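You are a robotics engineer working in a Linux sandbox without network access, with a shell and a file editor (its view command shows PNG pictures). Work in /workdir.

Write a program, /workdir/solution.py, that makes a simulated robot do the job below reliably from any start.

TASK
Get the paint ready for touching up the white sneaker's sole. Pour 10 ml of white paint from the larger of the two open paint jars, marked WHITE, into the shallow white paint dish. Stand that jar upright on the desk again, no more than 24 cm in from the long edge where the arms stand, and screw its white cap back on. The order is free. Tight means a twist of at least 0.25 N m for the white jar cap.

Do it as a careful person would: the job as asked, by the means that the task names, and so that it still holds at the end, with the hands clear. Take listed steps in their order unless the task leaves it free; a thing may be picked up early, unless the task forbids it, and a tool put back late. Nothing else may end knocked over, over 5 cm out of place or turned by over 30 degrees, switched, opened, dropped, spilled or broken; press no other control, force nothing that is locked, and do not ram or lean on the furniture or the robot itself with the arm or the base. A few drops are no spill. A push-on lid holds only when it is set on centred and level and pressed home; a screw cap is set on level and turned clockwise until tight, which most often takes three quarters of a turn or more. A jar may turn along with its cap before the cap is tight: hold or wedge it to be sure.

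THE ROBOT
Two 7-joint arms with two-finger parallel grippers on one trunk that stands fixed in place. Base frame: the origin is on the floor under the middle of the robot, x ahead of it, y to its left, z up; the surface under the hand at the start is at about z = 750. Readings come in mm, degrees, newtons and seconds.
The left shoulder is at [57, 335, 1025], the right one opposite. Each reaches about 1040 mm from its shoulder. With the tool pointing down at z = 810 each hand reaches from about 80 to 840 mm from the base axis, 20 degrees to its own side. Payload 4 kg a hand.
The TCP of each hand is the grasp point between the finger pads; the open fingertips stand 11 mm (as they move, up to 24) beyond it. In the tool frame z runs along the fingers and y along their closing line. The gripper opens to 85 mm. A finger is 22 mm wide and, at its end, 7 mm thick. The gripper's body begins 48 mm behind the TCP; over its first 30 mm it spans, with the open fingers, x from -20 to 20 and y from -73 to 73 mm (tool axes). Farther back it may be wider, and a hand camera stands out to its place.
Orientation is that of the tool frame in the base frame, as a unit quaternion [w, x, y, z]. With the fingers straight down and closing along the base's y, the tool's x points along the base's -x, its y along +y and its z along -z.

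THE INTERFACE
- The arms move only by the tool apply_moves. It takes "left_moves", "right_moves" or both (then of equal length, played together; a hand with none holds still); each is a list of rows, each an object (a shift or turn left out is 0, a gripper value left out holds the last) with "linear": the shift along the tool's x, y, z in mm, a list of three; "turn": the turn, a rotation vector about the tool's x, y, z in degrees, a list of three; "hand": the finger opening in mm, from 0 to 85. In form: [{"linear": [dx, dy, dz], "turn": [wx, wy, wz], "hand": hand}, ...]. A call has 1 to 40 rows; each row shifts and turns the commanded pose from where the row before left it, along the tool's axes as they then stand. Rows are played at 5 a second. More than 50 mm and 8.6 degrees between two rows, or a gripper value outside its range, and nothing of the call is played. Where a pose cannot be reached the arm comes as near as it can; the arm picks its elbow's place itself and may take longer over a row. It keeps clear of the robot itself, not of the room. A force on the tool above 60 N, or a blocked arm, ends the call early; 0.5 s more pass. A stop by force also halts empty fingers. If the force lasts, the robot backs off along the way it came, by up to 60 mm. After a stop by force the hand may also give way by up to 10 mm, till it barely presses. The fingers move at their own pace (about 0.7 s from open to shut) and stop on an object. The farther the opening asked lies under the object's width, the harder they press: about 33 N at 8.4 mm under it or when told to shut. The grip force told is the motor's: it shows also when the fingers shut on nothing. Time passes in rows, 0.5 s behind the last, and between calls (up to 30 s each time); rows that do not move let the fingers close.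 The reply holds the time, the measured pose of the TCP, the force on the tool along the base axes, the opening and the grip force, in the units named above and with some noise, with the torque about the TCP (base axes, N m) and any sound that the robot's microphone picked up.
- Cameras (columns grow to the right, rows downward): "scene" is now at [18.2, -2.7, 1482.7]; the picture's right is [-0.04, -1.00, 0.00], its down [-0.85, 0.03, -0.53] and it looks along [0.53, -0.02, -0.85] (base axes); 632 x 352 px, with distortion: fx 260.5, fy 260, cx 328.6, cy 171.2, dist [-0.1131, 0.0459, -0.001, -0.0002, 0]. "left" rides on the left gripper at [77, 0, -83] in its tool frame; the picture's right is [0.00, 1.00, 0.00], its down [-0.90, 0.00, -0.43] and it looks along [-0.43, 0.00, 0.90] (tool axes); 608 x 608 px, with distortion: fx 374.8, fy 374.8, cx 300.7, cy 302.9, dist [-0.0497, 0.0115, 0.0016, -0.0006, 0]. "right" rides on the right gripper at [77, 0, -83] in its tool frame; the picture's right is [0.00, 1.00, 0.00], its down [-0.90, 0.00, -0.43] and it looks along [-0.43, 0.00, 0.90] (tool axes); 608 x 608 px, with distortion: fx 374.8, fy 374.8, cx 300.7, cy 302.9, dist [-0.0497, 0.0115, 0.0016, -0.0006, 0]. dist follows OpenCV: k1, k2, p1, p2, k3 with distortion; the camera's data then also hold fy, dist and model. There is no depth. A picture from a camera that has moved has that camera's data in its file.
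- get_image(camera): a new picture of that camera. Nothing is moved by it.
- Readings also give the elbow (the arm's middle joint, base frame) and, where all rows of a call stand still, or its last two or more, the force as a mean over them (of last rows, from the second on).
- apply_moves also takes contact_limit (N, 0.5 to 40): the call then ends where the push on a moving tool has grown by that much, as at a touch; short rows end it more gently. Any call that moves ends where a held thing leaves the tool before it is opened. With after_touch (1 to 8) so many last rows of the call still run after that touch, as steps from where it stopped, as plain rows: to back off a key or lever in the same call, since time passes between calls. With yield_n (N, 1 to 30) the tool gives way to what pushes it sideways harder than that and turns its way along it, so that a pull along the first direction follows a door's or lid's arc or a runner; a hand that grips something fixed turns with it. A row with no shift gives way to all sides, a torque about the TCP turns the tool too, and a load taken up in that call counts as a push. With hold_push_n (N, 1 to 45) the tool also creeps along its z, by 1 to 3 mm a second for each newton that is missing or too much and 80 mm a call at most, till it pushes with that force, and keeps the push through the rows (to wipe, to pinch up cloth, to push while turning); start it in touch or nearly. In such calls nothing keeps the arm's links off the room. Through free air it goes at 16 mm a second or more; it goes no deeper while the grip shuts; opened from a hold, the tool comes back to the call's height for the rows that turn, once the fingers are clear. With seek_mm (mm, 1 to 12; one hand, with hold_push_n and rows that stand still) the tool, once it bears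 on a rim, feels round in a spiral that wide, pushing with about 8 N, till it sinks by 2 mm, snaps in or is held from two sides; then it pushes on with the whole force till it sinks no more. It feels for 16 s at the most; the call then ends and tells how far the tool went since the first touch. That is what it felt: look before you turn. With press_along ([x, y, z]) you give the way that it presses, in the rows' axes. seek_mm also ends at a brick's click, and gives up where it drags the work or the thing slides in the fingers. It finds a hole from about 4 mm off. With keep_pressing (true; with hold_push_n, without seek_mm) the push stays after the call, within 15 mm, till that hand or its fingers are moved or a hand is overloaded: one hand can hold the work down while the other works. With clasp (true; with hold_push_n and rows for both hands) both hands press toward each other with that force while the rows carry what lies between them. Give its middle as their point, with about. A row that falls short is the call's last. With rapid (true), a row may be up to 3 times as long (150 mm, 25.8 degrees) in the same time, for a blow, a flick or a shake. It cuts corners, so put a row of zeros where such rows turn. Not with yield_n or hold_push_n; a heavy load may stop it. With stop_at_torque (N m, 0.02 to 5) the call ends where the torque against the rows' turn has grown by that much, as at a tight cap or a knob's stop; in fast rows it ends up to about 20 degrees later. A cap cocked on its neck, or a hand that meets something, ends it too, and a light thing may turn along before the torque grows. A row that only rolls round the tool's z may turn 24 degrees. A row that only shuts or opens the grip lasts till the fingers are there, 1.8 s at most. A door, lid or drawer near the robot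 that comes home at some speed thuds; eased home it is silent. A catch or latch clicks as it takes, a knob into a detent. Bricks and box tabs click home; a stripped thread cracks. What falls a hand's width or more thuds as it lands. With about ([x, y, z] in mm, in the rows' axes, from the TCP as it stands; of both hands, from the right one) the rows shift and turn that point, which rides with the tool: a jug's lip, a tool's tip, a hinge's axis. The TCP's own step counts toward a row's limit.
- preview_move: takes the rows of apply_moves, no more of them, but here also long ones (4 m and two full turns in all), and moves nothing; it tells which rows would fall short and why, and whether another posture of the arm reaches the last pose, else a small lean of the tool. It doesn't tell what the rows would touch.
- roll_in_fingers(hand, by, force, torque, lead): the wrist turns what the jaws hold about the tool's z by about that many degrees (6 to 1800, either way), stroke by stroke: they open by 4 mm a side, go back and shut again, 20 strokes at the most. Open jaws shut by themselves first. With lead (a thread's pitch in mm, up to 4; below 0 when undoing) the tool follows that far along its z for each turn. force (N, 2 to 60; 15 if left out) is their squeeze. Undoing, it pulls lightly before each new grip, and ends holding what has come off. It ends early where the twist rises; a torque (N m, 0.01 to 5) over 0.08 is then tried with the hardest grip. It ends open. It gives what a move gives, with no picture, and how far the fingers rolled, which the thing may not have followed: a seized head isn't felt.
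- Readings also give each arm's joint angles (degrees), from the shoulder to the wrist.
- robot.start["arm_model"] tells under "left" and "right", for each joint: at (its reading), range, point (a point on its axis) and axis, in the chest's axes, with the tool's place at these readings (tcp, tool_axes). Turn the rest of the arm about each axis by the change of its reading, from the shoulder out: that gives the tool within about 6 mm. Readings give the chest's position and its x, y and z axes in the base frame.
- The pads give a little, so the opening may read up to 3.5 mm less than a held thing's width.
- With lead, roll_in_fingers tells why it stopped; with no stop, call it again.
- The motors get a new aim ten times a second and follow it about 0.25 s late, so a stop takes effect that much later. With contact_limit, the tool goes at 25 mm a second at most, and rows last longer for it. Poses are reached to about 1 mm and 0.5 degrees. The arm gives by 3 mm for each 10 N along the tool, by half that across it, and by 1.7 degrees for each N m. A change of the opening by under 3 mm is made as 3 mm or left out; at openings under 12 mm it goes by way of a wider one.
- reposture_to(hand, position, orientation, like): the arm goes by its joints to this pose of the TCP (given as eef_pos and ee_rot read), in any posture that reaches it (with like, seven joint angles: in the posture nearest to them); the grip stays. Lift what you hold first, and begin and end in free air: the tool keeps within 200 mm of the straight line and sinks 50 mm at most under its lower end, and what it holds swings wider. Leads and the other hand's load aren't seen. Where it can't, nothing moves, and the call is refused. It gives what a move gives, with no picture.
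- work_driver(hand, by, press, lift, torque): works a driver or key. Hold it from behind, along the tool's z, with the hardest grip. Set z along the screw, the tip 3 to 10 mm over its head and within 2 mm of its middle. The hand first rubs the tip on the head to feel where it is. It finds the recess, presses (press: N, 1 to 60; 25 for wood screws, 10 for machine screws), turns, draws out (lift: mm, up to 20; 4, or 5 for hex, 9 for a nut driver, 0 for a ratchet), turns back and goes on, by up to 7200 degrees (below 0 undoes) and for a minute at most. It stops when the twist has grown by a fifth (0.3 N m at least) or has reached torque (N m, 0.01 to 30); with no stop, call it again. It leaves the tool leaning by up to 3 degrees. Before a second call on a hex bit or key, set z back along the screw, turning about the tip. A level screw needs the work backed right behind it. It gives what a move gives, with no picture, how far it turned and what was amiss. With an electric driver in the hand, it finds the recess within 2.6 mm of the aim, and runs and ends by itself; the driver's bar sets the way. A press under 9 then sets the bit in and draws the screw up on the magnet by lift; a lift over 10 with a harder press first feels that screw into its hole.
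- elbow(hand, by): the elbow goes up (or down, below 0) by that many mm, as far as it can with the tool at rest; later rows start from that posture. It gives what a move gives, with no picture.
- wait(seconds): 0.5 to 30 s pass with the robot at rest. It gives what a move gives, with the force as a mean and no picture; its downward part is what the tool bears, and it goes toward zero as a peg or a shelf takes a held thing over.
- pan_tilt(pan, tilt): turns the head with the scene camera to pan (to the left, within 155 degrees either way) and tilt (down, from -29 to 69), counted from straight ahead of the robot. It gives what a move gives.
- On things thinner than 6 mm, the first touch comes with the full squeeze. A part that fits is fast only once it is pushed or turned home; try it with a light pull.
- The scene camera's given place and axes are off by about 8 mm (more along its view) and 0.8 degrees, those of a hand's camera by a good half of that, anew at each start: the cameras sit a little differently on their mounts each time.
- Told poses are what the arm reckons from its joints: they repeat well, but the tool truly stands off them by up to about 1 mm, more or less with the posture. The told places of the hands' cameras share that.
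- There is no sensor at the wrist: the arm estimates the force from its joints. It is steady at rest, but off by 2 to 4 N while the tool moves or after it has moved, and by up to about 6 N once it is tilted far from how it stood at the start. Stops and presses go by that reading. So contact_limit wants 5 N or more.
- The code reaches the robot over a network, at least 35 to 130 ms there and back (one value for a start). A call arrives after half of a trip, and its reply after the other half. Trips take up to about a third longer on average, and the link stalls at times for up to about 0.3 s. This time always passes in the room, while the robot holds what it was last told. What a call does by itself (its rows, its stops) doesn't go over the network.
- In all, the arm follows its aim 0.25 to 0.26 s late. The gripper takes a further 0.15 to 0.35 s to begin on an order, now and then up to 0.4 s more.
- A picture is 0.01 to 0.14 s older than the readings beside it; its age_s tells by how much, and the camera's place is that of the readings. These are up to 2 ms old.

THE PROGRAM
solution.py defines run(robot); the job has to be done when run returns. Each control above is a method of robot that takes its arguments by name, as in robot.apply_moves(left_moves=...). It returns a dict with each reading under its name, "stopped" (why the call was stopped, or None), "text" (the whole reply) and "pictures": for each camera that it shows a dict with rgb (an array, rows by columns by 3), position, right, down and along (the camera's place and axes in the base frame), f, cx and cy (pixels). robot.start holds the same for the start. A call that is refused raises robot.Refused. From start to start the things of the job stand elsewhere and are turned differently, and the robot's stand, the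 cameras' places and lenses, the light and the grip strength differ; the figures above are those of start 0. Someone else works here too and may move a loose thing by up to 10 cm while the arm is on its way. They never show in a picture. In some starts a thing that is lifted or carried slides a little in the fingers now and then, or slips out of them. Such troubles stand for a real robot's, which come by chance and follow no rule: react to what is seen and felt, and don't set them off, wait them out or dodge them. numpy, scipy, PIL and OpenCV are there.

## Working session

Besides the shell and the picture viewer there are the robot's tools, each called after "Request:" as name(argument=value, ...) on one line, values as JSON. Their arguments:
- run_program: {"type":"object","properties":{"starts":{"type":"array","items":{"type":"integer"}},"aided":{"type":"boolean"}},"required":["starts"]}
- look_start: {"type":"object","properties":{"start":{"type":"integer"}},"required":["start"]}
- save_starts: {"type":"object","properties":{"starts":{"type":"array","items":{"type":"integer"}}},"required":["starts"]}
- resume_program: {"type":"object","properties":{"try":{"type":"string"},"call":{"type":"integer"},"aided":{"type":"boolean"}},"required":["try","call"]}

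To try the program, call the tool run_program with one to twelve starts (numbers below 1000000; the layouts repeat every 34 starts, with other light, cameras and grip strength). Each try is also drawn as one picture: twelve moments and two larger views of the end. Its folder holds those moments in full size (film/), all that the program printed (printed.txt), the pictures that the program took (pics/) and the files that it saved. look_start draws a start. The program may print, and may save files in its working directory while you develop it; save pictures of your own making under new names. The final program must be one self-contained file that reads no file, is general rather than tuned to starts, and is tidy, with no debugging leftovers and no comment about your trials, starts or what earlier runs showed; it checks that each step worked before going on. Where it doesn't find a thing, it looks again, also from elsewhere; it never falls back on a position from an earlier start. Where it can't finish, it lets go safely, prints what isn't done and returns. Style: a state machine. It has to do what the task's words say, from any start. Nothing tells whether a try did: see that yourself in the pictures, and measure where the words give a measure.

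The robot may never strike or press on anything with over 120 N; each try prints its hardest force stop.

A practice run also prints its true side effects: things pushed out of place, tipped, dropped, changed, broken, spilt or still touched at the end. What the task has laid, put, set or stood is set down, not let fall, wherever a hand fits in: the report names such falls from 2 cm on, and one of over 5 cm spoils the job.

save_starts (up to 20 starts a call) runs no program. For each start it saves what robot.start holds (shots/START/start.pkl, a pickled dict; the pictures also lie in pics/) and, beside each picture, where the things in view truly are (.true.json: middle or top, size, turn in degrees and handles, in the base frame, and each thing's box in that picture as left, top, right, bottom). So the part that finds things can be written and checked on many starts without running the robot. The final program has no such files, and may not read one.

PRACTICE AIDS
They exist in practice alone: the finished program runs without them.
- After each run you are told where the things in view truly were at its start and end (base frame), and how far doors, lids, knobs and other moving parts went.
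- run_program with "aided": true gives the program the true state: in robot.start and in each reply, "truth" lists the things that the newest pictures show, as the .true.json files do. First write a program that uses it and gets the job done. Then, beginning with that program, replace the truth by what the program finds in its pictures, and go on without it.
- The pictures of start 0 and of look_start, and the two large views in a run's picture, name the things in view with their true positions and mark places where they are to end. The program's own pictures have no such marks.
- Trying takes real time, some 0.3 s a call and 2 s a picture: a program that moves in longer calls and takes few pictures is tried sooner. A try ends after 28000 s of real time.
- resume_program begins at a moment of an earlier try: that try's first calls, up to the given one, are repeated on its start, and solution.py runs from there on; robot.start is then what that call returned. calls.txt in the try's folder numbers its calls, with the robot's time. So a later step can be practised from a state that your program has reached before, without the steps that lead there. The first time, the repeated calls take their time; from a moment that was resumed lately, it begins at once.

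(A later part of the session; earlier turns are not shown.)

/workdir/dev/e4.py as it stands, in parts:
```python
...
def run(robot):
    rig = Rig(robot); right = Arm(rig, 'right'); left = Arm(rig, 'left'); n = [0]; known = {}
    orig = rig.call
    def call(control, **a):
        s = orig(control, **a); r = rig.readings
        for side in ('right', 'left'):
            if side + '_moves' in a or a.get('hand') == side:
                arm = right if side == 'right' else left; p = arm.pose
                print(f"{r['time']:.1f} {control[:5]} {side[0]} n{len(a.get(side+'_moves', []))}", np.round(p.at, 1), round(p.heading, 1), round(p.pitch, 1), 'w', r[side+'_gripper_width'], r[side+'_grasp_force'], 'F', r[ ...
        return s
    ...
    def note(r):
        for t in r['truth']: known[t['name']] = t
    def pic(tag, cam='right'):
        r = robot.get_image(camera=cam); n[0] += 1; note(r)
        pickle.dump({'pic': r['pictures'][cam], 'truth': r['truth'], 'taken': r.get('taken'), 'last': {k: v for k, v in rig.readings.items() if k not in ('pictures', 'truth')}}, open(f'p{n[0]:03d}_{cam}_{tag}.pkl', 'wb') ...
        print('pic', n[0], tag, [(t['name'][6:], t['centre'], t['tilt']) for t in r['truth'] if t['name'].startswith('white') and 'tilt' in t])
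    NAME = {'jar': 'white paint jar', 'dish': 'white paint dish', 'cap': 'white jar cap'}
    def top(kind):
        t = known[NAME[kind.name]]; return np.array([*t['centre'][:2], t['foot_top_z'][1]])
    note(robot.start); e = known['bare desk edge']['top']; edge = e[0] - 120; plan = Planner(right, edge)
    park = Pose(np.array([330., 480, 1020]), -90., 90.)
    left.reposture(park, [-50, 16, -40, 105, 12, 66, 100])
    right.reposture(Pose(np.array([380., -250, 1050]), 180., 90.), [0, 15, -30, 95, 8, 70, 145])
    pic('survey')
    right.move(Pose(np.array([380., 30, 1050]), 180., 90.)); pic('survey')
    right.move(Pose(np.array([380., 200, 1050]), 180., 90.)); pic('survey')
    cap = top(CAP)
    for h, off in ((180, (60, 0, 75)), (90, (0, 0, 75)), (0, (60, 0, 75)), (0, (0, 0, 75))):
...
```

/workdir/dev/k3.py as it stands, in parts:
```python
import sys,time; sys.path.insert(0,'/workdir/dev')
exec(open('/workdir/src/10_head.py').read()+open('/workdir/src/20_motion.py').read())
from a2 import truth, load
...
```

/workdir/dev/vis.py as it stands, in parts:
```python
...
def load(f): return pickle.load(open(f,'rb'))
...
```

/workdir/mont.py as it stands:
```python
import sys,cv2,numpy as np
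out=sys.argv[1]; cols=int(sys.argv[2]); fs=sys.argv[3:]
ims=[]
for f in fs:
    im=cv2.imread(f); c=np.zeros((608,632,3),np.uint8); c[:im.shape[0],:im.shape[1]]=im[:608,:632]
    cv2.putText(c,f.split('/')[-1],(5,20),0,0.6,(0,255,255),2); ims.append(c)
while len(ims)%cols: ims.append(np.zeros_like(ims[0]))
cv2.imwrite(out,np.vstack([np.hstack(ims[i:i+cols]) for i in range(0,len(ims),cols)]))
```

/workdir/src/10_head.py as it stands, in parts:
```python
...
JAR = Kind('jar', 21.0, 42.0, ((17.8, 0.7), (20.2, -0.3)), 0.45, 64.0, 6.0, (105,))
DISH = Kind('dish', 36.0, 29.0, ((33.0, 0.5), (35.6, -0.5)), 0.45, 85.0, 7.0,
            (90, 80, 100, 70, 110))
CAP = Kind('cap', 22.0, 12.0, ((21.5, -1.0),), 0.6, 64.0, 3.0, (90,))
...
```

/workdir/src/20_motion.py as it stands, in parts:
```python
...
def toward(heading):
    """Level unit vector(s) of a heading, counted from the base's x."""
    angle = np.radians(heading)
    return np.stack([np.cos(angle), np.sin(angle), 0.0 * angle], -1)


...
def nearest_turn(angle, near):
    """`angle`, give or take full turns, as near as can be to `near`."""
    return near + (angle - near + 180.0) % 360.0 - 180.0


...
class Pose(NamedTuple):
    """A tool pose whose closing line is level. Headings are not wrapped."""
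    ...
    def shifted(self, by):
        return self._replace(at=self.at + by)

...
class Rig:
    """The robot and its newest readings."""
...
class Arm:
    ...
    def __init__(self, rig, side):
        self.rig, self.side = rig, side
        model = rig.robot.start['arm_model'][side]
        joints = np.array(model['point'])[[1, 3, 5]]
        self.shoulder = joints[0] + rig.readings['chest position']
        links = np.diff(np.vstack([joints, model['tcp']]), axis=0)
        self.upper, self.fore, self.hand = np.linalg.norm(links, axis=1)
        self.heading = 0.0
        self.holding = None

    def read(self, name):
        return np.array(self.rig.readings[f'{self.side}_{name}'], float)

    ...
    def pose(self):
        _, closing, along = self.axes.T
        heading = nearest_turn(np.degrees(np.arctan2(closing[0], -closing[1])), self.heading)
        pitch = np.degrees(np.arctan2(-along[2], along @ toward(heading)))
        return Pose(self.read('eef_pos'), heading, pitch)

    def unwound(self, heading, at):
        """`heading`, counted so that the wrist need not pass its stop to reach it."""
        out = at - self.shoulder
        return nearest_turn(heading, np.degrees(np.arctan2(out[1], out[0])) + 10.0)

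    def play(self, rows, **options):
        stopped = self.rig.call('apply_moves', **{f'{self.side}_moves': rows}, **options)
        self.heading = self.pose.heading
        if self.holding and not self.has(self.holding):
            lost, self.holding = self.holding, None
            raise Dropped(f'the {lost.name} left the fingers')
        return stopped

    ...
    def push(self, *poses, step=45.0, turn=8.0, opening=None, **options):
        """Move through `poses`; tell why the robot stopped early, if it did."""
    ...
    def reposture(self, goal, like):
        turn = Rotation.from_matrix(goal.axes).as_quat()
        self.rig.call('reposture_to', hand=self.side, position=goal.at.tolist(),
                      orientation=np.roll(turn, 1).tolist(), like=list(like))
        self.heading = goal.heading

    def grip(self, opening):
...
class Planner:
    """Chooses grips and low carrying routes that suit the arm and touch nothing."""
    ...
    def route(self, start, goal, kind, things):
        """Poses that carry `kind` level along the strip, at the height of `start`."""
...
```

Request:
run_program(starts=[12,24,33], aided=true)

```text
start 12: the program crashed; ended at 41 s after 22 calls; force stops 0; side effects: none; picture: runs/008_start12/film.png
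truly, at the start (base frame, mm): white paint jar middle [359.0, -1.0, 771.0], turned -92.0 degrees; white paint dish middle [488.0, -207.0, 764.0], turned -120.0 degrees; bare desk edge top [380.0, -125.0, 750.0], turned 180.0 degrees; yellow jar cap middle [534.0, 96.0, 789.0], turned -90.0 degrees; black jar cap middle [536.0, 172.0, 789.0], turned -90.0 degrees; yellow paint brush middle [534.0, -469.0, 837.0], turned -178.0 degrees; red paint brush middle [534.0, -482.0, 838.0], turned 179.0 degrees; yellow paint jar middle [534.0, 96.0, 771.0], turned -90.0 degrees; red jar cap middle [597.0, 116.0, 789.0], turned -90.0 degrees; white jar cap middle [380.0, 80.0, 756.0], turned 180.0 degrees; rinsing cup middle [546.0, -313.0, 793.0], turned 180.0 degrees; black paint jar middle [536.0, 172.0, 771.0], turned -90.0 degrees; wax dauber middle [542.0, -392.0, 785.0], turned 180.0 degrees; red paint jar middle [597.0, 116.0, 771.0], turned -90.0 degrees; green jar cap middle [660.0, 128.0, 789.0], turned -90.0 degrees; brush pot middle [555.0, -475.0, 800.0], turned 180.0 degrees
truly, at the end (base frame, mm): white paint jar middle [359.0, -1.0, 771.0], turned -92.0 degrees; white paint dish middle [488.0, -207.0, 764.0], turned -120.0 degrees; bare desk edge top [380.0, -125.0, 750.0], turned 180.0 degrees; rinsing cup middle [546.0, -313.0, 793.0], turned 180.0 degrees; wax dauber middle [542.0, -392.0, 785.0], turned 180.0 degrees; folded cleaning cloth middle [605.0, -40.0, 753.0], its own corners [[667.0, 30.0, 751.0], [660.0, 30.0, 753.0], [661.0, 26.0, 754.0], [665.0, 23.0, 756.0]], 27% lying open; middle desk drawer middle [359.0, -125.0, 633.0], slid to 0.0 (shut 0.0, open 220.0); yellow paint brush middle [534.0, -469.0, 837.0], turned -178.0 degrees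; red paint brush middle [534.0, -482.0, 838.0], turned 179.0 degrees; brush pot middle [555.0, -475.0, 800.0], turned 180.0 degrees; grey insole middle [732.0, -327.0, 752.0], turned 3.0 degrees; open wax tin middle [640.0, -445.0, 760.0], turned 180.0 degrees; paper tissue middle [777.0, -213.0, 757.0], its own corners [[888.0, -181.0, 761.0], [752.0, -137.0, 769.0], [656.0, -270.0, 750.0], [810.0, -267.0, 750.0]], 100% lying open; small spray bottle middle [580.0, 520.0, 862.0], turned -150.0 degrees; yellow jar cap middle [534.0, 96.0, 789.0], turned -90.0 degrees; yellow paint jar middle [534.0, 96.0, 771.0], turned -90.0 degrees
truly, parts that move: left desk drawer slides from 0 (shut) to 220 (open) mm: 0 at the start, 0 to 0 on the way, 0 at the end; middle desk drawer slides from 0 (shut) to 220 (open) mm: 0 at the start, 0 to 0 on the way, 0 at the end; right desk drawer slides from 0 (shut) to 220 (open) mm: 0 at the start, 0 to 0 on the way, 0 at the end; kitchen scale tare button slides from 0 (shut) to 2 (open) mm: -0 at the start, -0 to -0 on the way, -0 at the end
, ('jar cap', [380.0, 80.0, 756.0], 0)]
17.9 apply r n12 [379.9  79.5 836.3] 89.9 90.1 w 85.1 0.1 F [0.3, 1.9, 0.6] T [-0.31, 0.05, 0.06] J [47, 41, -7, 88, 6, 52, 33] 
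pic 5 cal [('paint jar', [359.0, -1.0, 771.0], 0), ('paint dish', [488.0, -207.0, 764.0], 0), ('jar cap', [380.0, 80.0, 756.0], 0)]
21.0 apply r n12 [320.6  80.4 838.3] 0.0 89.8 w 85.1 0.0 F [-0.8, 0.3, -0.7] T [0.02, -0.09, 0.0] J [68, 37, 16, 96, -13, 48, -46] 
pic 6 cal [('paint jar', [359.0, -1.0, 771.0], 0), ('paint dish', [488.0, -207.0, 764.0], 0), ('jar cap', [380.0, 80.0, 756.0], 0)]
22.1 apply r n2 [379.1  80.2 835.9] 0.5 90.3 w 85.1 0.1 F [0.8, 0.7, -0.9] T [-0.13, 0.14, 0.12] J [61, 42, 16, 88, -13, 53, -41] 
pic 7 cal [('paint jar', [359.0, -1.0, 771.0], 0), ('paint dish', [488.0, -207.0, 764.0], 0), ('jar cap', [380.0, 80.0, 756.0], 0)]
26.9 apply r n21 [ 464.8 -721.9 1027.8] -90.2 90.5 w 85.1 0.0 F [-0.7, 2.1, -0.2] T [-0.36, 0.02, 0.09] J [-22, 42, 50, 59, -31, 92, -27] 
pic 8 scale [('paint jar', [359.0, -1.0, 771.0], 0), ('paint dish', [488.0, -207.0, 764.0], 0)]
35.4 apply r n35 [ 490.4 -208.1  839.3] -195.2 110.4 w 85.1 0.0 F [-0.4, 1.0, 2.2] T [-0.1, 0.14, 0.06] J [26, 28, 2, 121, 38, 20, 106] 
pic 9 predish [('paint jar', [359.0, -1.0, 771.0], 0), ('paint dish', [488.0, -207.0, 764.0], 0)]
39.8 apply r n16 [ 489.8 -208.2  832.3] -108.1 110.4 w 85.1 0.1 F [-1.2, 1.7, 0.6] T [-0.15, -0.1, 0.03] J [-33, 101, -120, 113, 91, 102, 175] 
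40.5 apply r n15 [ 489.7 -208.1  832.4] -108.1 110.4 w 85.1 0.0 F [-1.1, 1.7, 0.6] T [-0.15, -0.1, 0.04] J [-33, 101, -120, 113, 91, 102, 175] 
41.3 apply r n15 [ 489.7 -208.1  832.4] -108.1 110.4 w 85.1 0.1 F [-1.1, 1.7, 0.6] T [-0.15, -0.1, 0.04] J [-33, 101, -120, 113, 91, 102, 175] 
Traceback (most recent call last):
  File "solution.py", line 379, in run
    g, inh = pick(DISH, [(JAR, top(JAR)), (CAP, cap)], 0); home = top(DISH); gd = g
             ~~~~^^^^^^^^^^^^^^^^^^^^^^^^^^^^^^^^^^^^^^^^
  File "solution.py", line 370, in pick
    right.move(g.shifted(40 * UP)); right.settle(g.shifted(40 * UP))
    ~~~~~~~~~~^^^^^^^^^^^^^^^^^^^^
  File "solution.py", line 193, in move
    raise Trouble(f'the {self.side} hand did not arrive ({stopped or "out of reach"})')
<run_path>.Trouble: the right hand did not arrive (out of reach)

start 24: the program crashed; ended at 52 s after 31 calls; force stops 0; side effects: paint dish was pushed out of place; paint dish is still touched; picture: runs/008_start24/film.png
truly, at the start (base frame, mm): white paint jar middle [397.0, -214.0, 771.0], turned -77.0 degrees; white paint dish middle [271.0, -41.0, 764.0], turned 95.0 degrees; bare desk edge top [330.0, -125.0, 750.0], turned 180.0 degrees; yellow jar cap middle [484.0, 96.0, 789.0], turned -90.0 degrees; black jar cap middle [486.0, 172.0, 789.0], turned -90.0 degrees; red jar cap middle [547.0, 116.0, 789.0], turned -90.0 degrees; yellow paint jar middle [484.0, 96.0, 771.0], turned -90.0 degrees; yellow paint brush middle [484.0, -469.0, 837.0], turned -178.0 degrees; red paint brush middle [484.0, -482.0, 838.0], turned 179.0 degrees; black paint jar middle [486.0, 172.0, 771.0], turned -90.0 degrees; red paint jar middle [547.0, 116.0, 771.0], turned -90.0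 degrees; green jar cap middle [610.0, 128.0, 789.0], turned -90.0 degrees; rinsing cup middle [496.0, -313.0, 793.0], turned 180.0 degrees; white jar cap middle [330.0, 80.0, 756.0], turned 180.0 degrees; wax dauber middle [492.0, -392.0, 785.0], turned 180.0 degrees; green paint jar middle [610.0, 128.0, 771.0], turned -90.0 degrees
truly, at the end (base frame, mm): white paint jar middle [397.0, -214.0, 771.0], turned -77.0 degrees; white paint dish middle [473.0, -791.0, 764.0], turned 9.0 degrees; bare desk edge top [330.0, -125.0, 750.0], turned 180.0 degrees; kitchen scale tare button middle [538.0, -855.0, 769.0], slid to -0.0 (shut 0.0, open 2.0); kitchen scale middle [624.0, -800.0, 759.0], turned -89.0 degrees; right desk drawer middle [309.0, -685.0, 633.0], slid to 0.0 (shut 0.0, open 220.0); small spray bottle middle [530.0, 520.0, 862.0], turned -150.0 degrees; brown sneaker middle [629.0, -585.0, 801.0], turned -176.0 degrees; red paint brush middle [484.0, -482.0, 838.0], turned 179.0 degrees; brush pot middle [505.0, -475.0, 800.0], turned 180.0 degrees; water bottle middle [530.0, 670.0, 856.0], turned 180.0 degrees; yellow paint brush middle [484.0, -469.0, 837.0], turned -178.0 degrees; sponge middle [520.0, 380.0, 766.0]; open wax tin middle [590.0, -445.0, 760.0], turned 180.0 degrees; left desk drawer middle [309.0, 435.0, 633.0], slid to 0.0 (shut 0.0, open 220.0); shoe brush middle [630.0, 400.0, 767.0], turned -175.0 degrees
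truly, parts that move: left desk drawer slides from 0 (shut) to 220 (open) mm: 0 at the start, 0 to 0 on the way, 0 at the end; middle desk drawer slides from 0 (shut) to 220 (open) mm: 0 at the start, 0 to 0 on the way, 0 at the end; kitchen scale tare button slides from 0 (shut) to 2 (open) mm: -0 at the start, -0 to -0 on the way, -0 at the end; right desk drawer slides from 0 (shut) to 220 (open) mm: 0 at the start, 0 to 0 on the way, 0 at the end
, -0.17] J [60, 20, 13, 128, -8, 32, -41] 
pic 10 predish [('paint jar', [397.0, -214.0, 771.0], 0), ('paint dish', [256.0, -102.0, 764.0], 0), ('jar cap', [330.0, 80.0, 756.0], 0)]
39.2 apply r n2 [ 256.3 -101.8  842.9] 0.4 100.1 w 85.2 0.0 F [-0.8, -1.1, -1.0] T [0.09, 0.08, 0.04] J [48, 23, 8, 124, -16, 42, -28] 
pic 11 predish [('paint jar', [397.0, -214.0, 771.0], 0), ('paint dish', [256.0, -102.0, 764.0], 0), ('jar cap', [330.0, 80.0, 756.0], 0)]
40.1 apply r n1 [ 255.5 -102.5  812.2] -0.2 100.2 w 85.2 0.0 F [-1.4, -1.8, -0.9] T [0.27, -0.17, 0.02] J [48, 28, 7, 125, -17, 36, -26] 
40.9 apply r n1 [ 256.4 -101.7  812.1] -0.2 100.1 w 85.2 0.1 F [-3.3, -2.5, -0.2] T [0.41, -0.45, -0.11] J [48, 28, 8, 125, -17, 36, -26] 
42.3 apply r n4 [ 255.5 -102.1  772.1] -0.1 99.8 w 85.2 0.0 F [0.8, -1.3, -0.4] T [0.23, 0.29, -0.07] J [46, 34, 5, 127, -20, 28, -23] 
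44.2 apply r n1 [ 255.6 -102.   772.7] 0.2 99.8 w 70.0 36.8 F [-0.5, -2.6, -0.8] T [0.41, 0.16, -0.07] J [46, 34, 5, 127, -20, 28, -23] 
pic 12 gripdish [('paint jar', [397.0, -214.0, 771.0], 0), ('paint dish', [256.0, -102.0, 764.0], 0), ('jar cap', [330.0, 80.0, 756.0], 0)]
45.3 apply r n2 [ 256.  -102.2  800.4] -0.3 99.9 w 70.0 37.0 F [-0.1, -3.1, -0.3] T [0.45, -0.05, -0.02] J [47, 29, 6, 126, -18, 33, -26] 
pic 13 helddish [('paint jar', [397.0, -214.0, 771.0], 0), ('paint dish', [257.0, -102.0, 792.0], 0), ('jar cap', [330.0, 80.0, 756.0], 0)]
51.9 apply r n32 [ 456.6 -797.5  800.5] -89.6 100.3 w 50.4 0.1 F [-0.7, 0.1, -2.2] T [0.29, -0.01, -0.12] J [-42, 63, 30, 53, -32, 80, -22] stopped in row 30 (right hand): the held thing left the tool; the commanded pose is now the measured one
Traceback (most recent call last):
  File "solution.py", line 384, in run
    right.move(*plan.route(up, gate, DISH, [(JAR, top(JAR)), (CAP, cap)]), on.shifted(12 * UP), step=35.); pic('overscale')
    ~~~~~~~~~~^^^^^^^^^^^^^^^^^^^^^^^^^^^^^^^^^^^^^^^^^^^^^^^^^^^^^^^^^^^^^^^^^^^^^^^^^^^^^^^^^^^^^^^^^^^
  File "solution.py", line 188, in move
    stopped = self.push(*poses, **pace)
  File "solution.py", line 181, in push
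    stopped = self.play(list(part), **options)
  File "solution.py", line 155, in play
    raise Dropped(f'the {lost.name} left the fingers')
<run_path>.Dropped: the dish left the fingers

start 33: the program crashed; ended at 77 s after 37 calls; force stops 0; side effects: paint dish was pushed out of place; picture: runs/008_start33/film.png
truly, at the start (base frame, mm): white paint jar middle [279.0, -71.0, 771.0], turned 156.0 degrees; white paint dish middle [284.0, -182.0, 764.0], turned 100.0 degrees; bare desk edge top [380.0, -25.0, 750.0], turned -180.0 degrees; red paint brush middle [535.0, -382.0, 838.0], turned 179.0 degrees; yellow paint brush middle [534.0, -369.0, 837.0], turned -178.0 degrees; brush pot middle [555.0, -375.0, 800.0], turned 180.0 degrees; wax dauber middle [542.0, -292.0, 785.0], turned -180.0 degrees; rinsing cup middle [546.0, -213.0, 793.0], turned 180.0 degrees; open wax tin middle [640.0, -345.0, 760.0], turned 180.0 degrees; brown sneaker middle [680.0, -485.0, 801.0], turned -176.0 degrees; yellow jar cap middle [534.0, 196.0, 789.0], turned -90.0 degrees; yellow paint jar middle [534.0, 196.0, 771.0], turned -90.0 degrees; white jar cap middle [380.0, 180.0, 756.0], turned -180.0 degrees; red jar cap middle [597.0, 216.0, 789.0], turned -90.0 degrees; black jar cap middle [536.0, 272.0, 789.0], turned -90.0 degrees; folded cleaning cloth middle [605.0, 60.0, 753.0], its own corners [[667.0, 130.0, 751.0], [660.0, 131.0, 753.0], [661.0, 127.0, 754.0], [665.0, 123.0, 756.0]], 27% lying open
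truly, at the end (base frame, mm): white paint jar middle [279.0, -71.0, 771.0], turned 156.0 degrees; white paint dish middle [640.0, -699.0, 782.0], turned 160.0 degrees; bare desk edge top [380.0, -25.0, 750.0], turned -180.0 degrees; yellow paint brush middle [534.0, -369.0, 837.0], turned -178.0 degrees; brush pot middle [555.0, -375.0, 800.0], turned 180.0 degrees; wax dauber middle [542.0, -292.0, 785.0], turned -180.0 degrees; rinsing cup middle [546.0, -213.0, 793.0], turned 180.0 degrees; open wax tin middle [640.0, -345.0, 760.0], turned 180.0 degrees; small spray bottle trigger middle [607.0, 635.0, 930.0], turned to -0.0 degrees (shut 0.0, open 20.0); brown sneaker middle [680.0, -485.0, 801.0], turned -176.0 degrees; small spray bottle middle [580.0, 620.0, 862.0], turned -150.0 degrees; sponge middle [570.0, 480.0, 766.0]; black jar cap middle [536.0, 272.0, 789.0], turned -90.0 degrees; black paint jar middle [536.0, 272.0, 771.0], turned -90.0 degrees; grey insole middle [732.0, -227.0, 752.0], turned 3.0 degrees; left desk drawer middle [359.0, 535.0, 633.0], slid to 0.0 (shut 0.0, open 220.0)
truly, parts that move: small spray bottle trigger turns from 0 (shut) to 20 (open) degrees: -0 at the start, -0 to -0 on the way, -0 at the end; left desk drawer slides from 0 (shut) to 220 (open) mm: 0 at the start, 0 to 0 on the way, 0 at the end; middle desk drawer slides from 0 (shut) to 220 (open) mm: 0 at the start, 0 to 0 on the way, 0 at the end; kitchen scale tare button slides from 0 (shut) to 2 (open) mm: -0 at the start, -0 to -0 on the way, -0 at the end; chalk drawer slides from 0 (shut) to 120 (open) mm: 0 at the start, 0 to 0 on the way, 0 at the end; heel pads drawer slides from 0 (shut) to 120 (open) mm: 0 at the start, 0 to 0 on the way, 0 at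 the end; erasers drawer slides from 0 (shut) to 120 (open) mm: 0 at the start, 0 to 0 on the way, 0 at the end; wedges drawer slides from 0 (shut) to 120 (open) mm: 0 at the start, 0 to 0 on the way, 0 at the end
28, -0.01] J [37, 28, 5, 129, -5, 33, 2] 
pic 11 helddish [('paint jar', [279.0, -71.0, 771.0], 0), ('paint dish', [285.0, -182.0, 792.0], 1), ('jar cap', [380.0, 180.0, 756.0], 0)]
60.5 apply r n26 [ 638.3 -699.7  801.7] 89.8 99.7 w 71.2 25.0 F [-2.0, -0.3, -0.6] T [-0.16, -0.14, 0.19] J [-33, 62, -11, 51, 20, 64, 110] 
pic 12 overscale [('paint jar', [279.0, -71.0, 771.0], 0), ('paint dish', [639.0, -698.0, 793.0], 0)]
61.4 apply r n1 [ 640.9 -700.4  799. ] 90.3 100.2 w 71.2 25.2 F [-0.7, 1.0, -0.2] T [-0.31, -0.01, 0.01] J [-33, 62, -11, 51, 21, 64, 110] 
63.2 apply r n6 [ 640.5 -700.4  790.7] 89.7 100.1 w 71.2 24.7 F [-1.4, 0.1, 4.1] T [0.03, 0.0, 0.02] J [-32, 63, -10, 50, 21, 64, 109] 
64.4 apply r n1 [ 640.2 -699.6  788.3] 89.7 100.1 w 85.2 0.1 F [-2.6, 0.4, -0.9] T [-0.28, -0.24, 0.31] J [-32, 63, -10, 51, 21, 63, 109] 
65.4 apply r n2 [ 639.7 -700.4  859.8] 90.4 99.7 w 85.2 0.1 F [-0.5, 1.8, -0.4] T [-0.52, 0.16, 0.02] J [-33, 59, -12, 46, 20, 72, 112] 
pic 13 putdish [('paint jar', [279.0, -71.0, 771.0], 0), ('paint dish', [640.0, -699.0, 782.0], 0)]
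71.9 apply r n28 [ 599.4 -678.8  907. ] 254.7 79.8 w 85.2 0.0 F [2.0, 0.4, -0.5] T [-0.16, 0.31, 0.22] J [-20, 51, 21, 55, -7, 72, -71] 
pic 14 tare [('paint jar', [279.0, -71.0, 771.0], 0), ('paint dish', [640.0, -699.0, 782.0], 0)]
77.1 apply r n39 [ 428.3 -354.8  950.9] 103.4 93.3 w 64.4 0.0 F [0.9, -0.2, 0.6] T [-0.02, 0.16, 0.32] J [42, 78, 130, 111, -62, 118, -175] 
Traceback (most recent call last):
  File "solution.py", line 388, in run
    g, inh = pick(JAR, [(CAP, cap)], -30); gj = g
             ~~~~^^^^^^^^^^^^^^^^^^^^^^^^
  File "solution.py", line 368, in pick
    right.travel(g.shifted(70 * UP), opening=kind.opening); pic('pre' + kind.name)
    ~~~~~~~~~~~~^^^^^^^^^^^^^^^^^^^^^^^^^^^^^^^^^^^^^^^^^^
  File "solution.py", line 210, in travel
    self.move(here.at_height(max(TRAVEL, here.at[2])),
    ~~~~~~~~~^^^^^^^^^^^^^^^^^^^^^^^^^^^^^^^^^^^^^^^^^
  File "solution.py", line 193, in move
    raise Trouble(f'the {self.side} hand did not arrive ({stopped or "out of reach"})')
<run_path>.Trouble: the right hand did not arrive (out of reach)
```

```bash
cd /workdir; python3 - <<'E'
import pickle,glob
for f in sorted(glob.glob('runs/008*/p008*.pkl')):
    print(f,[(t['name'],t.get('centre'),t.get('yaw')) for t in pickle.load(open(f,'rb'))['truth'] if 'scale' in t['name'] or 'sneaker' in t['name']])
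E
cut -c1-200 runs/008_start24/printed.txt | head -8;  cut -c1-200 runs/008_start33/printed.txt | sed -n '1,3p;17,32p'; python3 mont.py v/m.png 3 $(ls runs/008_start33/pics/*right.png | sed -n '2p;3p;5p;9p;10p;15p')
```

```text
runs/008_start12/p008_right_scale.pkl [('kitchen scale tare button', [554.0, -855.0, 769.0], None), ('kitchen scale', [640.0, -800.0, 759.0], -90.0), ('brown sneaker', [679.0, -585.0, 801.0], -176.0)]
runs/008_start24/p008_right_scale.pkl [('kitchen scale tare button', [504.0, -855.0, 769.0], None), ('kitchen scale', [590.0, -800.0, 759.0], -90.0), ('brown sneaker', [629.0, -585.0, 801.0], -176.0)]
runs/008_start33/p008_right_scale.pkl [('kitchen scale tare button', [554.0, -755.0, 769.0], None), ('kitchen scale', [640.0, -700.0, 759.0], -90.0), ('brown sneaker', [680.0, -485.0, 801.0], -176.0)]
4.2 repos l n0 [ 329.7  480.1 1019.8] -89.8 90.2 w 85.2 0.0 F [0.0, -0.4, -1.0] T [0.12, -0.23, -0.09] J [-62, 4, -35, 109, 2, 68, 116] 
10.8 repos r n0 [ 380.  -250.1 1050.3] 179.9 90.0 w 85.2 0.0 F [-1.3, -2.0, 0.3] T [0.55, -0.03, -0.14] J [-12, 5, -29, 101, 3, 74, 163] 
pic 1 survey [('paint jar', [397.0, -214.0, 771.0], 0), ('paint dish', [271.0, -41.0, 764.0], 0)]
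13.7 apply r n7 [ 379.4   29.6 1051.5] 179.9 90.1 w 85.2 0.0 F [-2.2, -0.5, -0.4] T [0.12, -0.14, 0.09] J [26, 28, -36, 74, 16, 82, 118] 
pic 2 survey [('paint jar', [397.0, -214.0, 771.0], 0), ('paint dish', [271.0, -41.0, 764.0], 0), ('jar cap', [330.0, 80.0, 756.0], 0)]
15.3 apply r n4 [ 379.3  199.5 1050.7] 180.3 89.7 w 85.2 0.1 F [0.6, -1.8, 0.0] T [0.36, 0.3, -0.07] J [50, 50, -32, 33, 24, 101, 113] 
pic 3 survey [('paint jar', [397.0, -214.0, 771.0], 0), ('paint dish', [271.0, -41.0, 764.0], 0), ('jar cap', [330.0, 80.0, 756.0], 0)]
18.0 apply r n6 [390.5  81.2 836.6] 179.8 90.3 w 85.2 0.1 F [-1.6, -1.4, -1.6] T [0.36, -0.03, 0.13] J [33, 46, -32, 86, 28, 56, 107] 
4.5 repos l n0 [ 329.7  480.1 1020. ] -90.1 89.7 w 85.2 0.1 F [-0.1, -0.9, 0.1] T [0.08, -0.07, 0.14] J [-62, 4, -34, 109, 2, 68, 117] 
21.1 repos r n0 [ 380.1 -250.2 1049.9] 179.8 89.8 w 85.2 0.1 F [0.0, -0.2, -1.5] T [-0.1, 0.12, 0.08] J [-8, 5, -24, 101, 2, 74, 164] 
pic 1 survey [('paint jar', [279.0, -71.0, 771.0], 0), ('paint dish', [284.0, -182.0, 764.0], 0)]
pic 8 scale [('paint jar', [279.0, -71.0, 771.0], 0), ('paint dish', [284.0, -182.0, 764.0], 0), ('jar cap', [380.0, 180.0, 756.0], 0)]
47.4 apply r n18 [ 285.3 -180.5  842.6] 30.0 100.1 w 85.2 0.0 F [0.2, 1.0, 0.1] T [-0.31, 0.16, -0.01] J [38, 22, 6, 126, -4, 42, 2] 
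pic 9 predish [('paint jar', [279.0, -71.0, 771.0], 0), ('paint dish', [284.0, -182.0, 764.0], 0), ('jar cap', [380.0, 180.0, 756.0], 0)]
48.3 apply r n1 [ 284.5 -182.7  812.9] 29.8 100.0 w 85.2 0.2 F [0.1, 0.3, 0.5] T [-0.13, 0.12, -0.01] J [37, 26, 6, 128, -5, 36, 2] 
49.1 apply r n1 [ 283.7 -181.1  812. ] 29.8 99.9 w 85.2 0.0 F [-0.5, 0.0, 0.5] T [-0.12, -0.06, -0.04] J [37, 26, 5, 128, -5, 35, 2] 
49.9 apply r n1 [ 284.7 -182.2  812.9] 30.2 100.0 w 85.2 0.0 F [-0.5, -0.3, 0.8] T [-0.16, -0.06, 0.0] J [37, 26, 5, 128, -5, 35, 3] 
51.5 apply r n5 [ 283.1 -182.4  771.7] 30.2 100.0 w 85.2 0.1 F [-0.7, 0.6, 0.2] T [-0.18, 0.03, -0.08] J [36, 33, 4, 130, -6, 27, 4] 
53.4 apply r n1 [ 283.3 -182.4  772.1] 30.1 100.0 w 71.2 24.5 F [0.1, 0.0, -0.2] T [-0.05, 0.16, -0.05] J [36, 33, 4, 130, -6, 27, 3] 
pic 10 gripdish [('paint jar', [279.0, -71.0, 771.0], 0), ('paint dish', [284.0, -182.0, 764.0], 0), ('jar cap', [380.0, 180.0, 756.0], 0)]
54.5 apply r n2 [ 284.5 -182.2  800.4] 30.1 100.2 w 71.2 25.2 F [0.6, 0.8, -0.6] T [-0.17, 0.28, -0.01] J [37, 28, 5, 129, -5, 33, 2] 
pic 11 helddish [('paint jar', [279.0, -71.0, 771.0], 0), ('paint dish', [285.0, -182.0, 792.0], 1), ('jar cap', [380.0, 180.0, 756.0], 0)]
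60.5 apply r n26 [ 638.3 -699.7  801.7] 89.8 99.7 w 71.2 25.0 F [-2.0, -0.3, -0.6] T [-0.16, -0.14, 0.19] J [-33, 62, -11, 51, 20, 64, 110] 
pic 12 overscale [('paint jar', [279.0, -71.0, 771.0], 0), ('paint dish', [639.0, -698.0, 793.0], 0)]
61.4 apply r n1 [ 640.9 -700.4  799. ] 90.3 100.2 w 71.2 25.2 F [-0.7, 1.0, -0.2] T [-0.31, -0.01, 0.01] J [-33, 62, -11, 51, 21, 64, 110] 
63.2 apply r n6 [ 640.5 -700.4  790.7] 89.7 100.1 w 71.2 24.7 F [-1.4, 0.1, 4.1] T [0.03, 0.0, 0.02] J [-32, 63, -10, 50, 21, 64, 109] 
64.4 apply r n1 [ 640.2 -699.6  788.3] 89.7 100.1 w 85.2 0.1 F [-2.6, 0.4, -0.9] T [-0.28, -0.24, 0.31] J [-32, 63, -10, 51, 21, 63, 109] 
```

View /workdir/v/m.png

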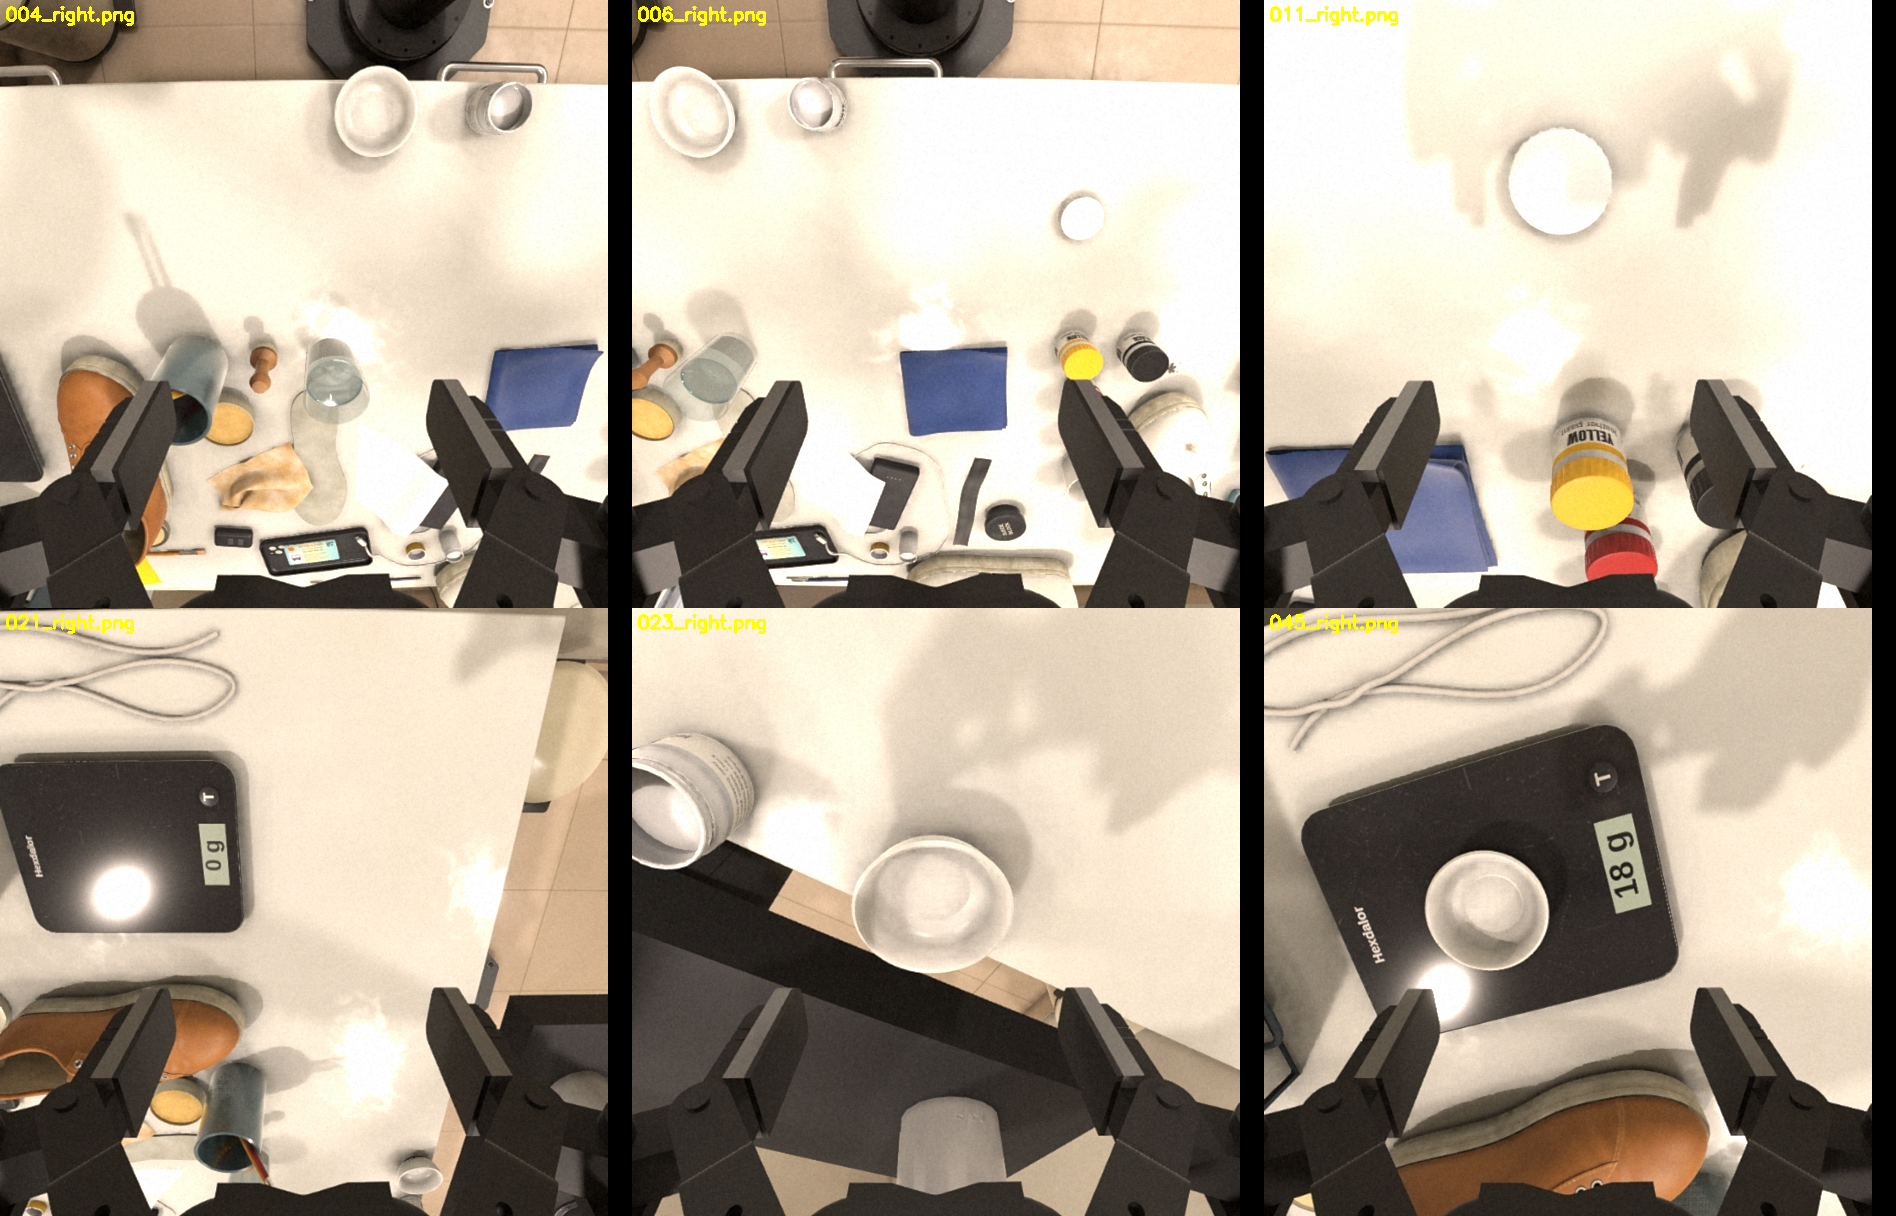

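```bash
cd /workdir; tail -5 runs/008_start24/calls.txt | cut -c1-300; ls runs/008_start24/film; python3 - <<'E'
import cv2,glob,numpy as np
fs=sorted(glob.glob('/workdir/runs/008_start24/film/*'))
ims=[cv2.imread(f) for f in fs]
print([i.shape for i in ims])
a=[cv2.resize(i[60:260,380:632],None,fx=2,fy=2,interpolation=cv2.INTER_CUBIC) for i in ims if i.shape[:2]==(352,632)][-4:]
cv2.imwrite('/workdir/v/m.png',np.vstack([np.hstack(a[:2]),np.hstack(a[2:])]))
E
```

```text
27 44.2 s apply_moves
28 44.3 s get_image
29 45.3 s apply_moves
30 45.4 s get_image
31 51.9 s apply_moves
00_0s.png
01_11s.png
02_11s.png
03_18s.png
04_25s.png
05_31s.png
06_31s.png
07_38s.png
08_44s.png
09_52s.png
10_52s.png
11_52s.png
[(400, 640, 3), (400, 640, 3), (400, 640, 3), (400, 640, 3), (400, 640, 3), (400, 640, 3), (400, 640, 3), (400, 640, 3), (400, 640, 3), (400, 640, 3), (400, 640, 3), (400, 640, 3)]Traceback (most recent call last):
  File "<stdin>", line 6, in <module>
    return _nx.concatenate(arrs, 1, dtype=dtype, casting=casting)
           ~~~~~~~~~~~~~~~^^^^^^^^^^^^^^^^^^^^^^^^^^^^^^^^^^^^^^^
ValueError: need at least one array to concatenate
```

View /workdir/runs/008_start24/film.png

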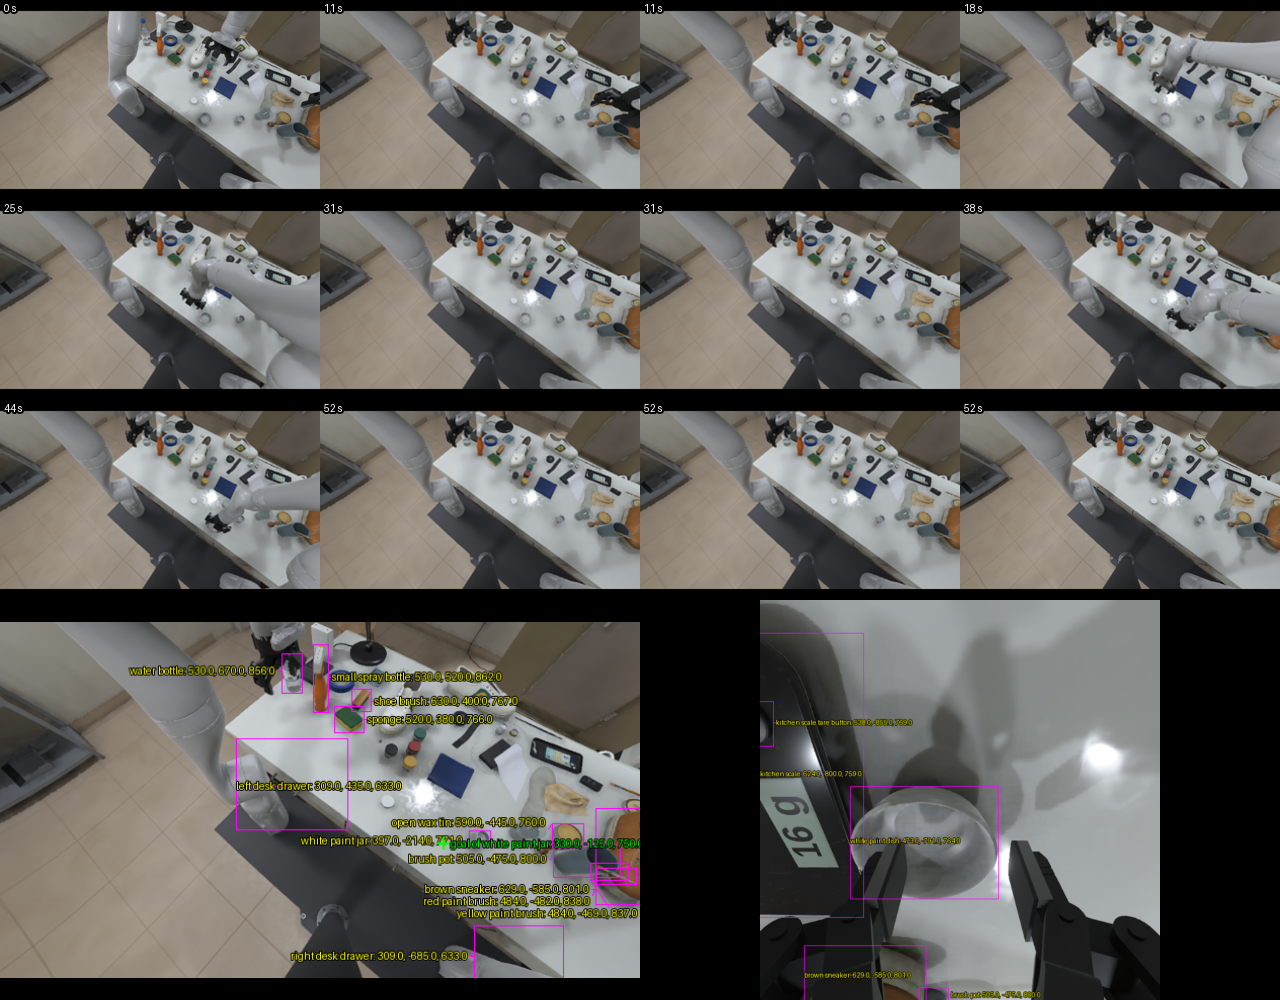

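```bash
cd /workdir/src; python3 - <<'E'
s=open('20_motion.py').read()
s=s.replace("""        self.heading = 0.0
        self.holding = None""","""        self.holding = None""")
s=s.replace("""        heading = nearest_turn(np.degrees(np.arctan2(closing[0], -closing[1])), self.heading)
        pitch = np.degrees(np.arctan2(-along[2], along @ toward(heading)))
        return Pose(self.read('eef_pos'), heading, pitch)""","""        at = self.read('eef_pos')
        heading = self.unwound(np.degrees(np.arctan2(closing[0], -closing[1])), at)
        return Pose(at, heading, np.degrees(np.arctan2(-along[2], along @ toward(heading))))""")
s=s.replace("""        self.heading = self.pose.heading
""","").replace("""        self.heading = goal.heading
""","")
open('20_motion.py','w').write(s)
e=open('../dev/e4.py').read()
head=e[:e.index("    note(robot.start)")]
import pickle
m=pickle.load(open('../shots/0/start.pkl','rb'))['arm_model']
head=head.replace("    rig = Rig(robot);",f"    print(list(robot.start)); robot.start.setdefault('arm_model', {m!r})\n    if 'right_eef_pos' not in robot.start: robot.start.update(robot.wait(seconds=0.5))\n    rig = Rig(robot);")
open('../dev/e5.py','w').write(head+'''
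    plan = Planner(right, 210.); up = right.pose
    gate = Pose(np.array([350., -800, up.at[2]]), -90., 100.)
    way = plan.route(up, gate, DISH, [(JAR, np.array([397., -214, 792])), (CAP, np.array([330., 80, 762]))])
    way += [gate.shifted([x, 0, 0]) for x in (30, 60, 80, 100, 120, 140)]
    i = 0
    while i < len(way):
        k = 5 if i < len(way) - 10 else 1
        print(right.push(*way[i:i + k], step=35.)); pic('carry'); i += k
        print(known.get('kitchen scale', {}).get('centre'))
''')
E
cat 10_head.py 20_motion.py ../dev/e5.py > ../solution.py
```

```text
(no output)
```

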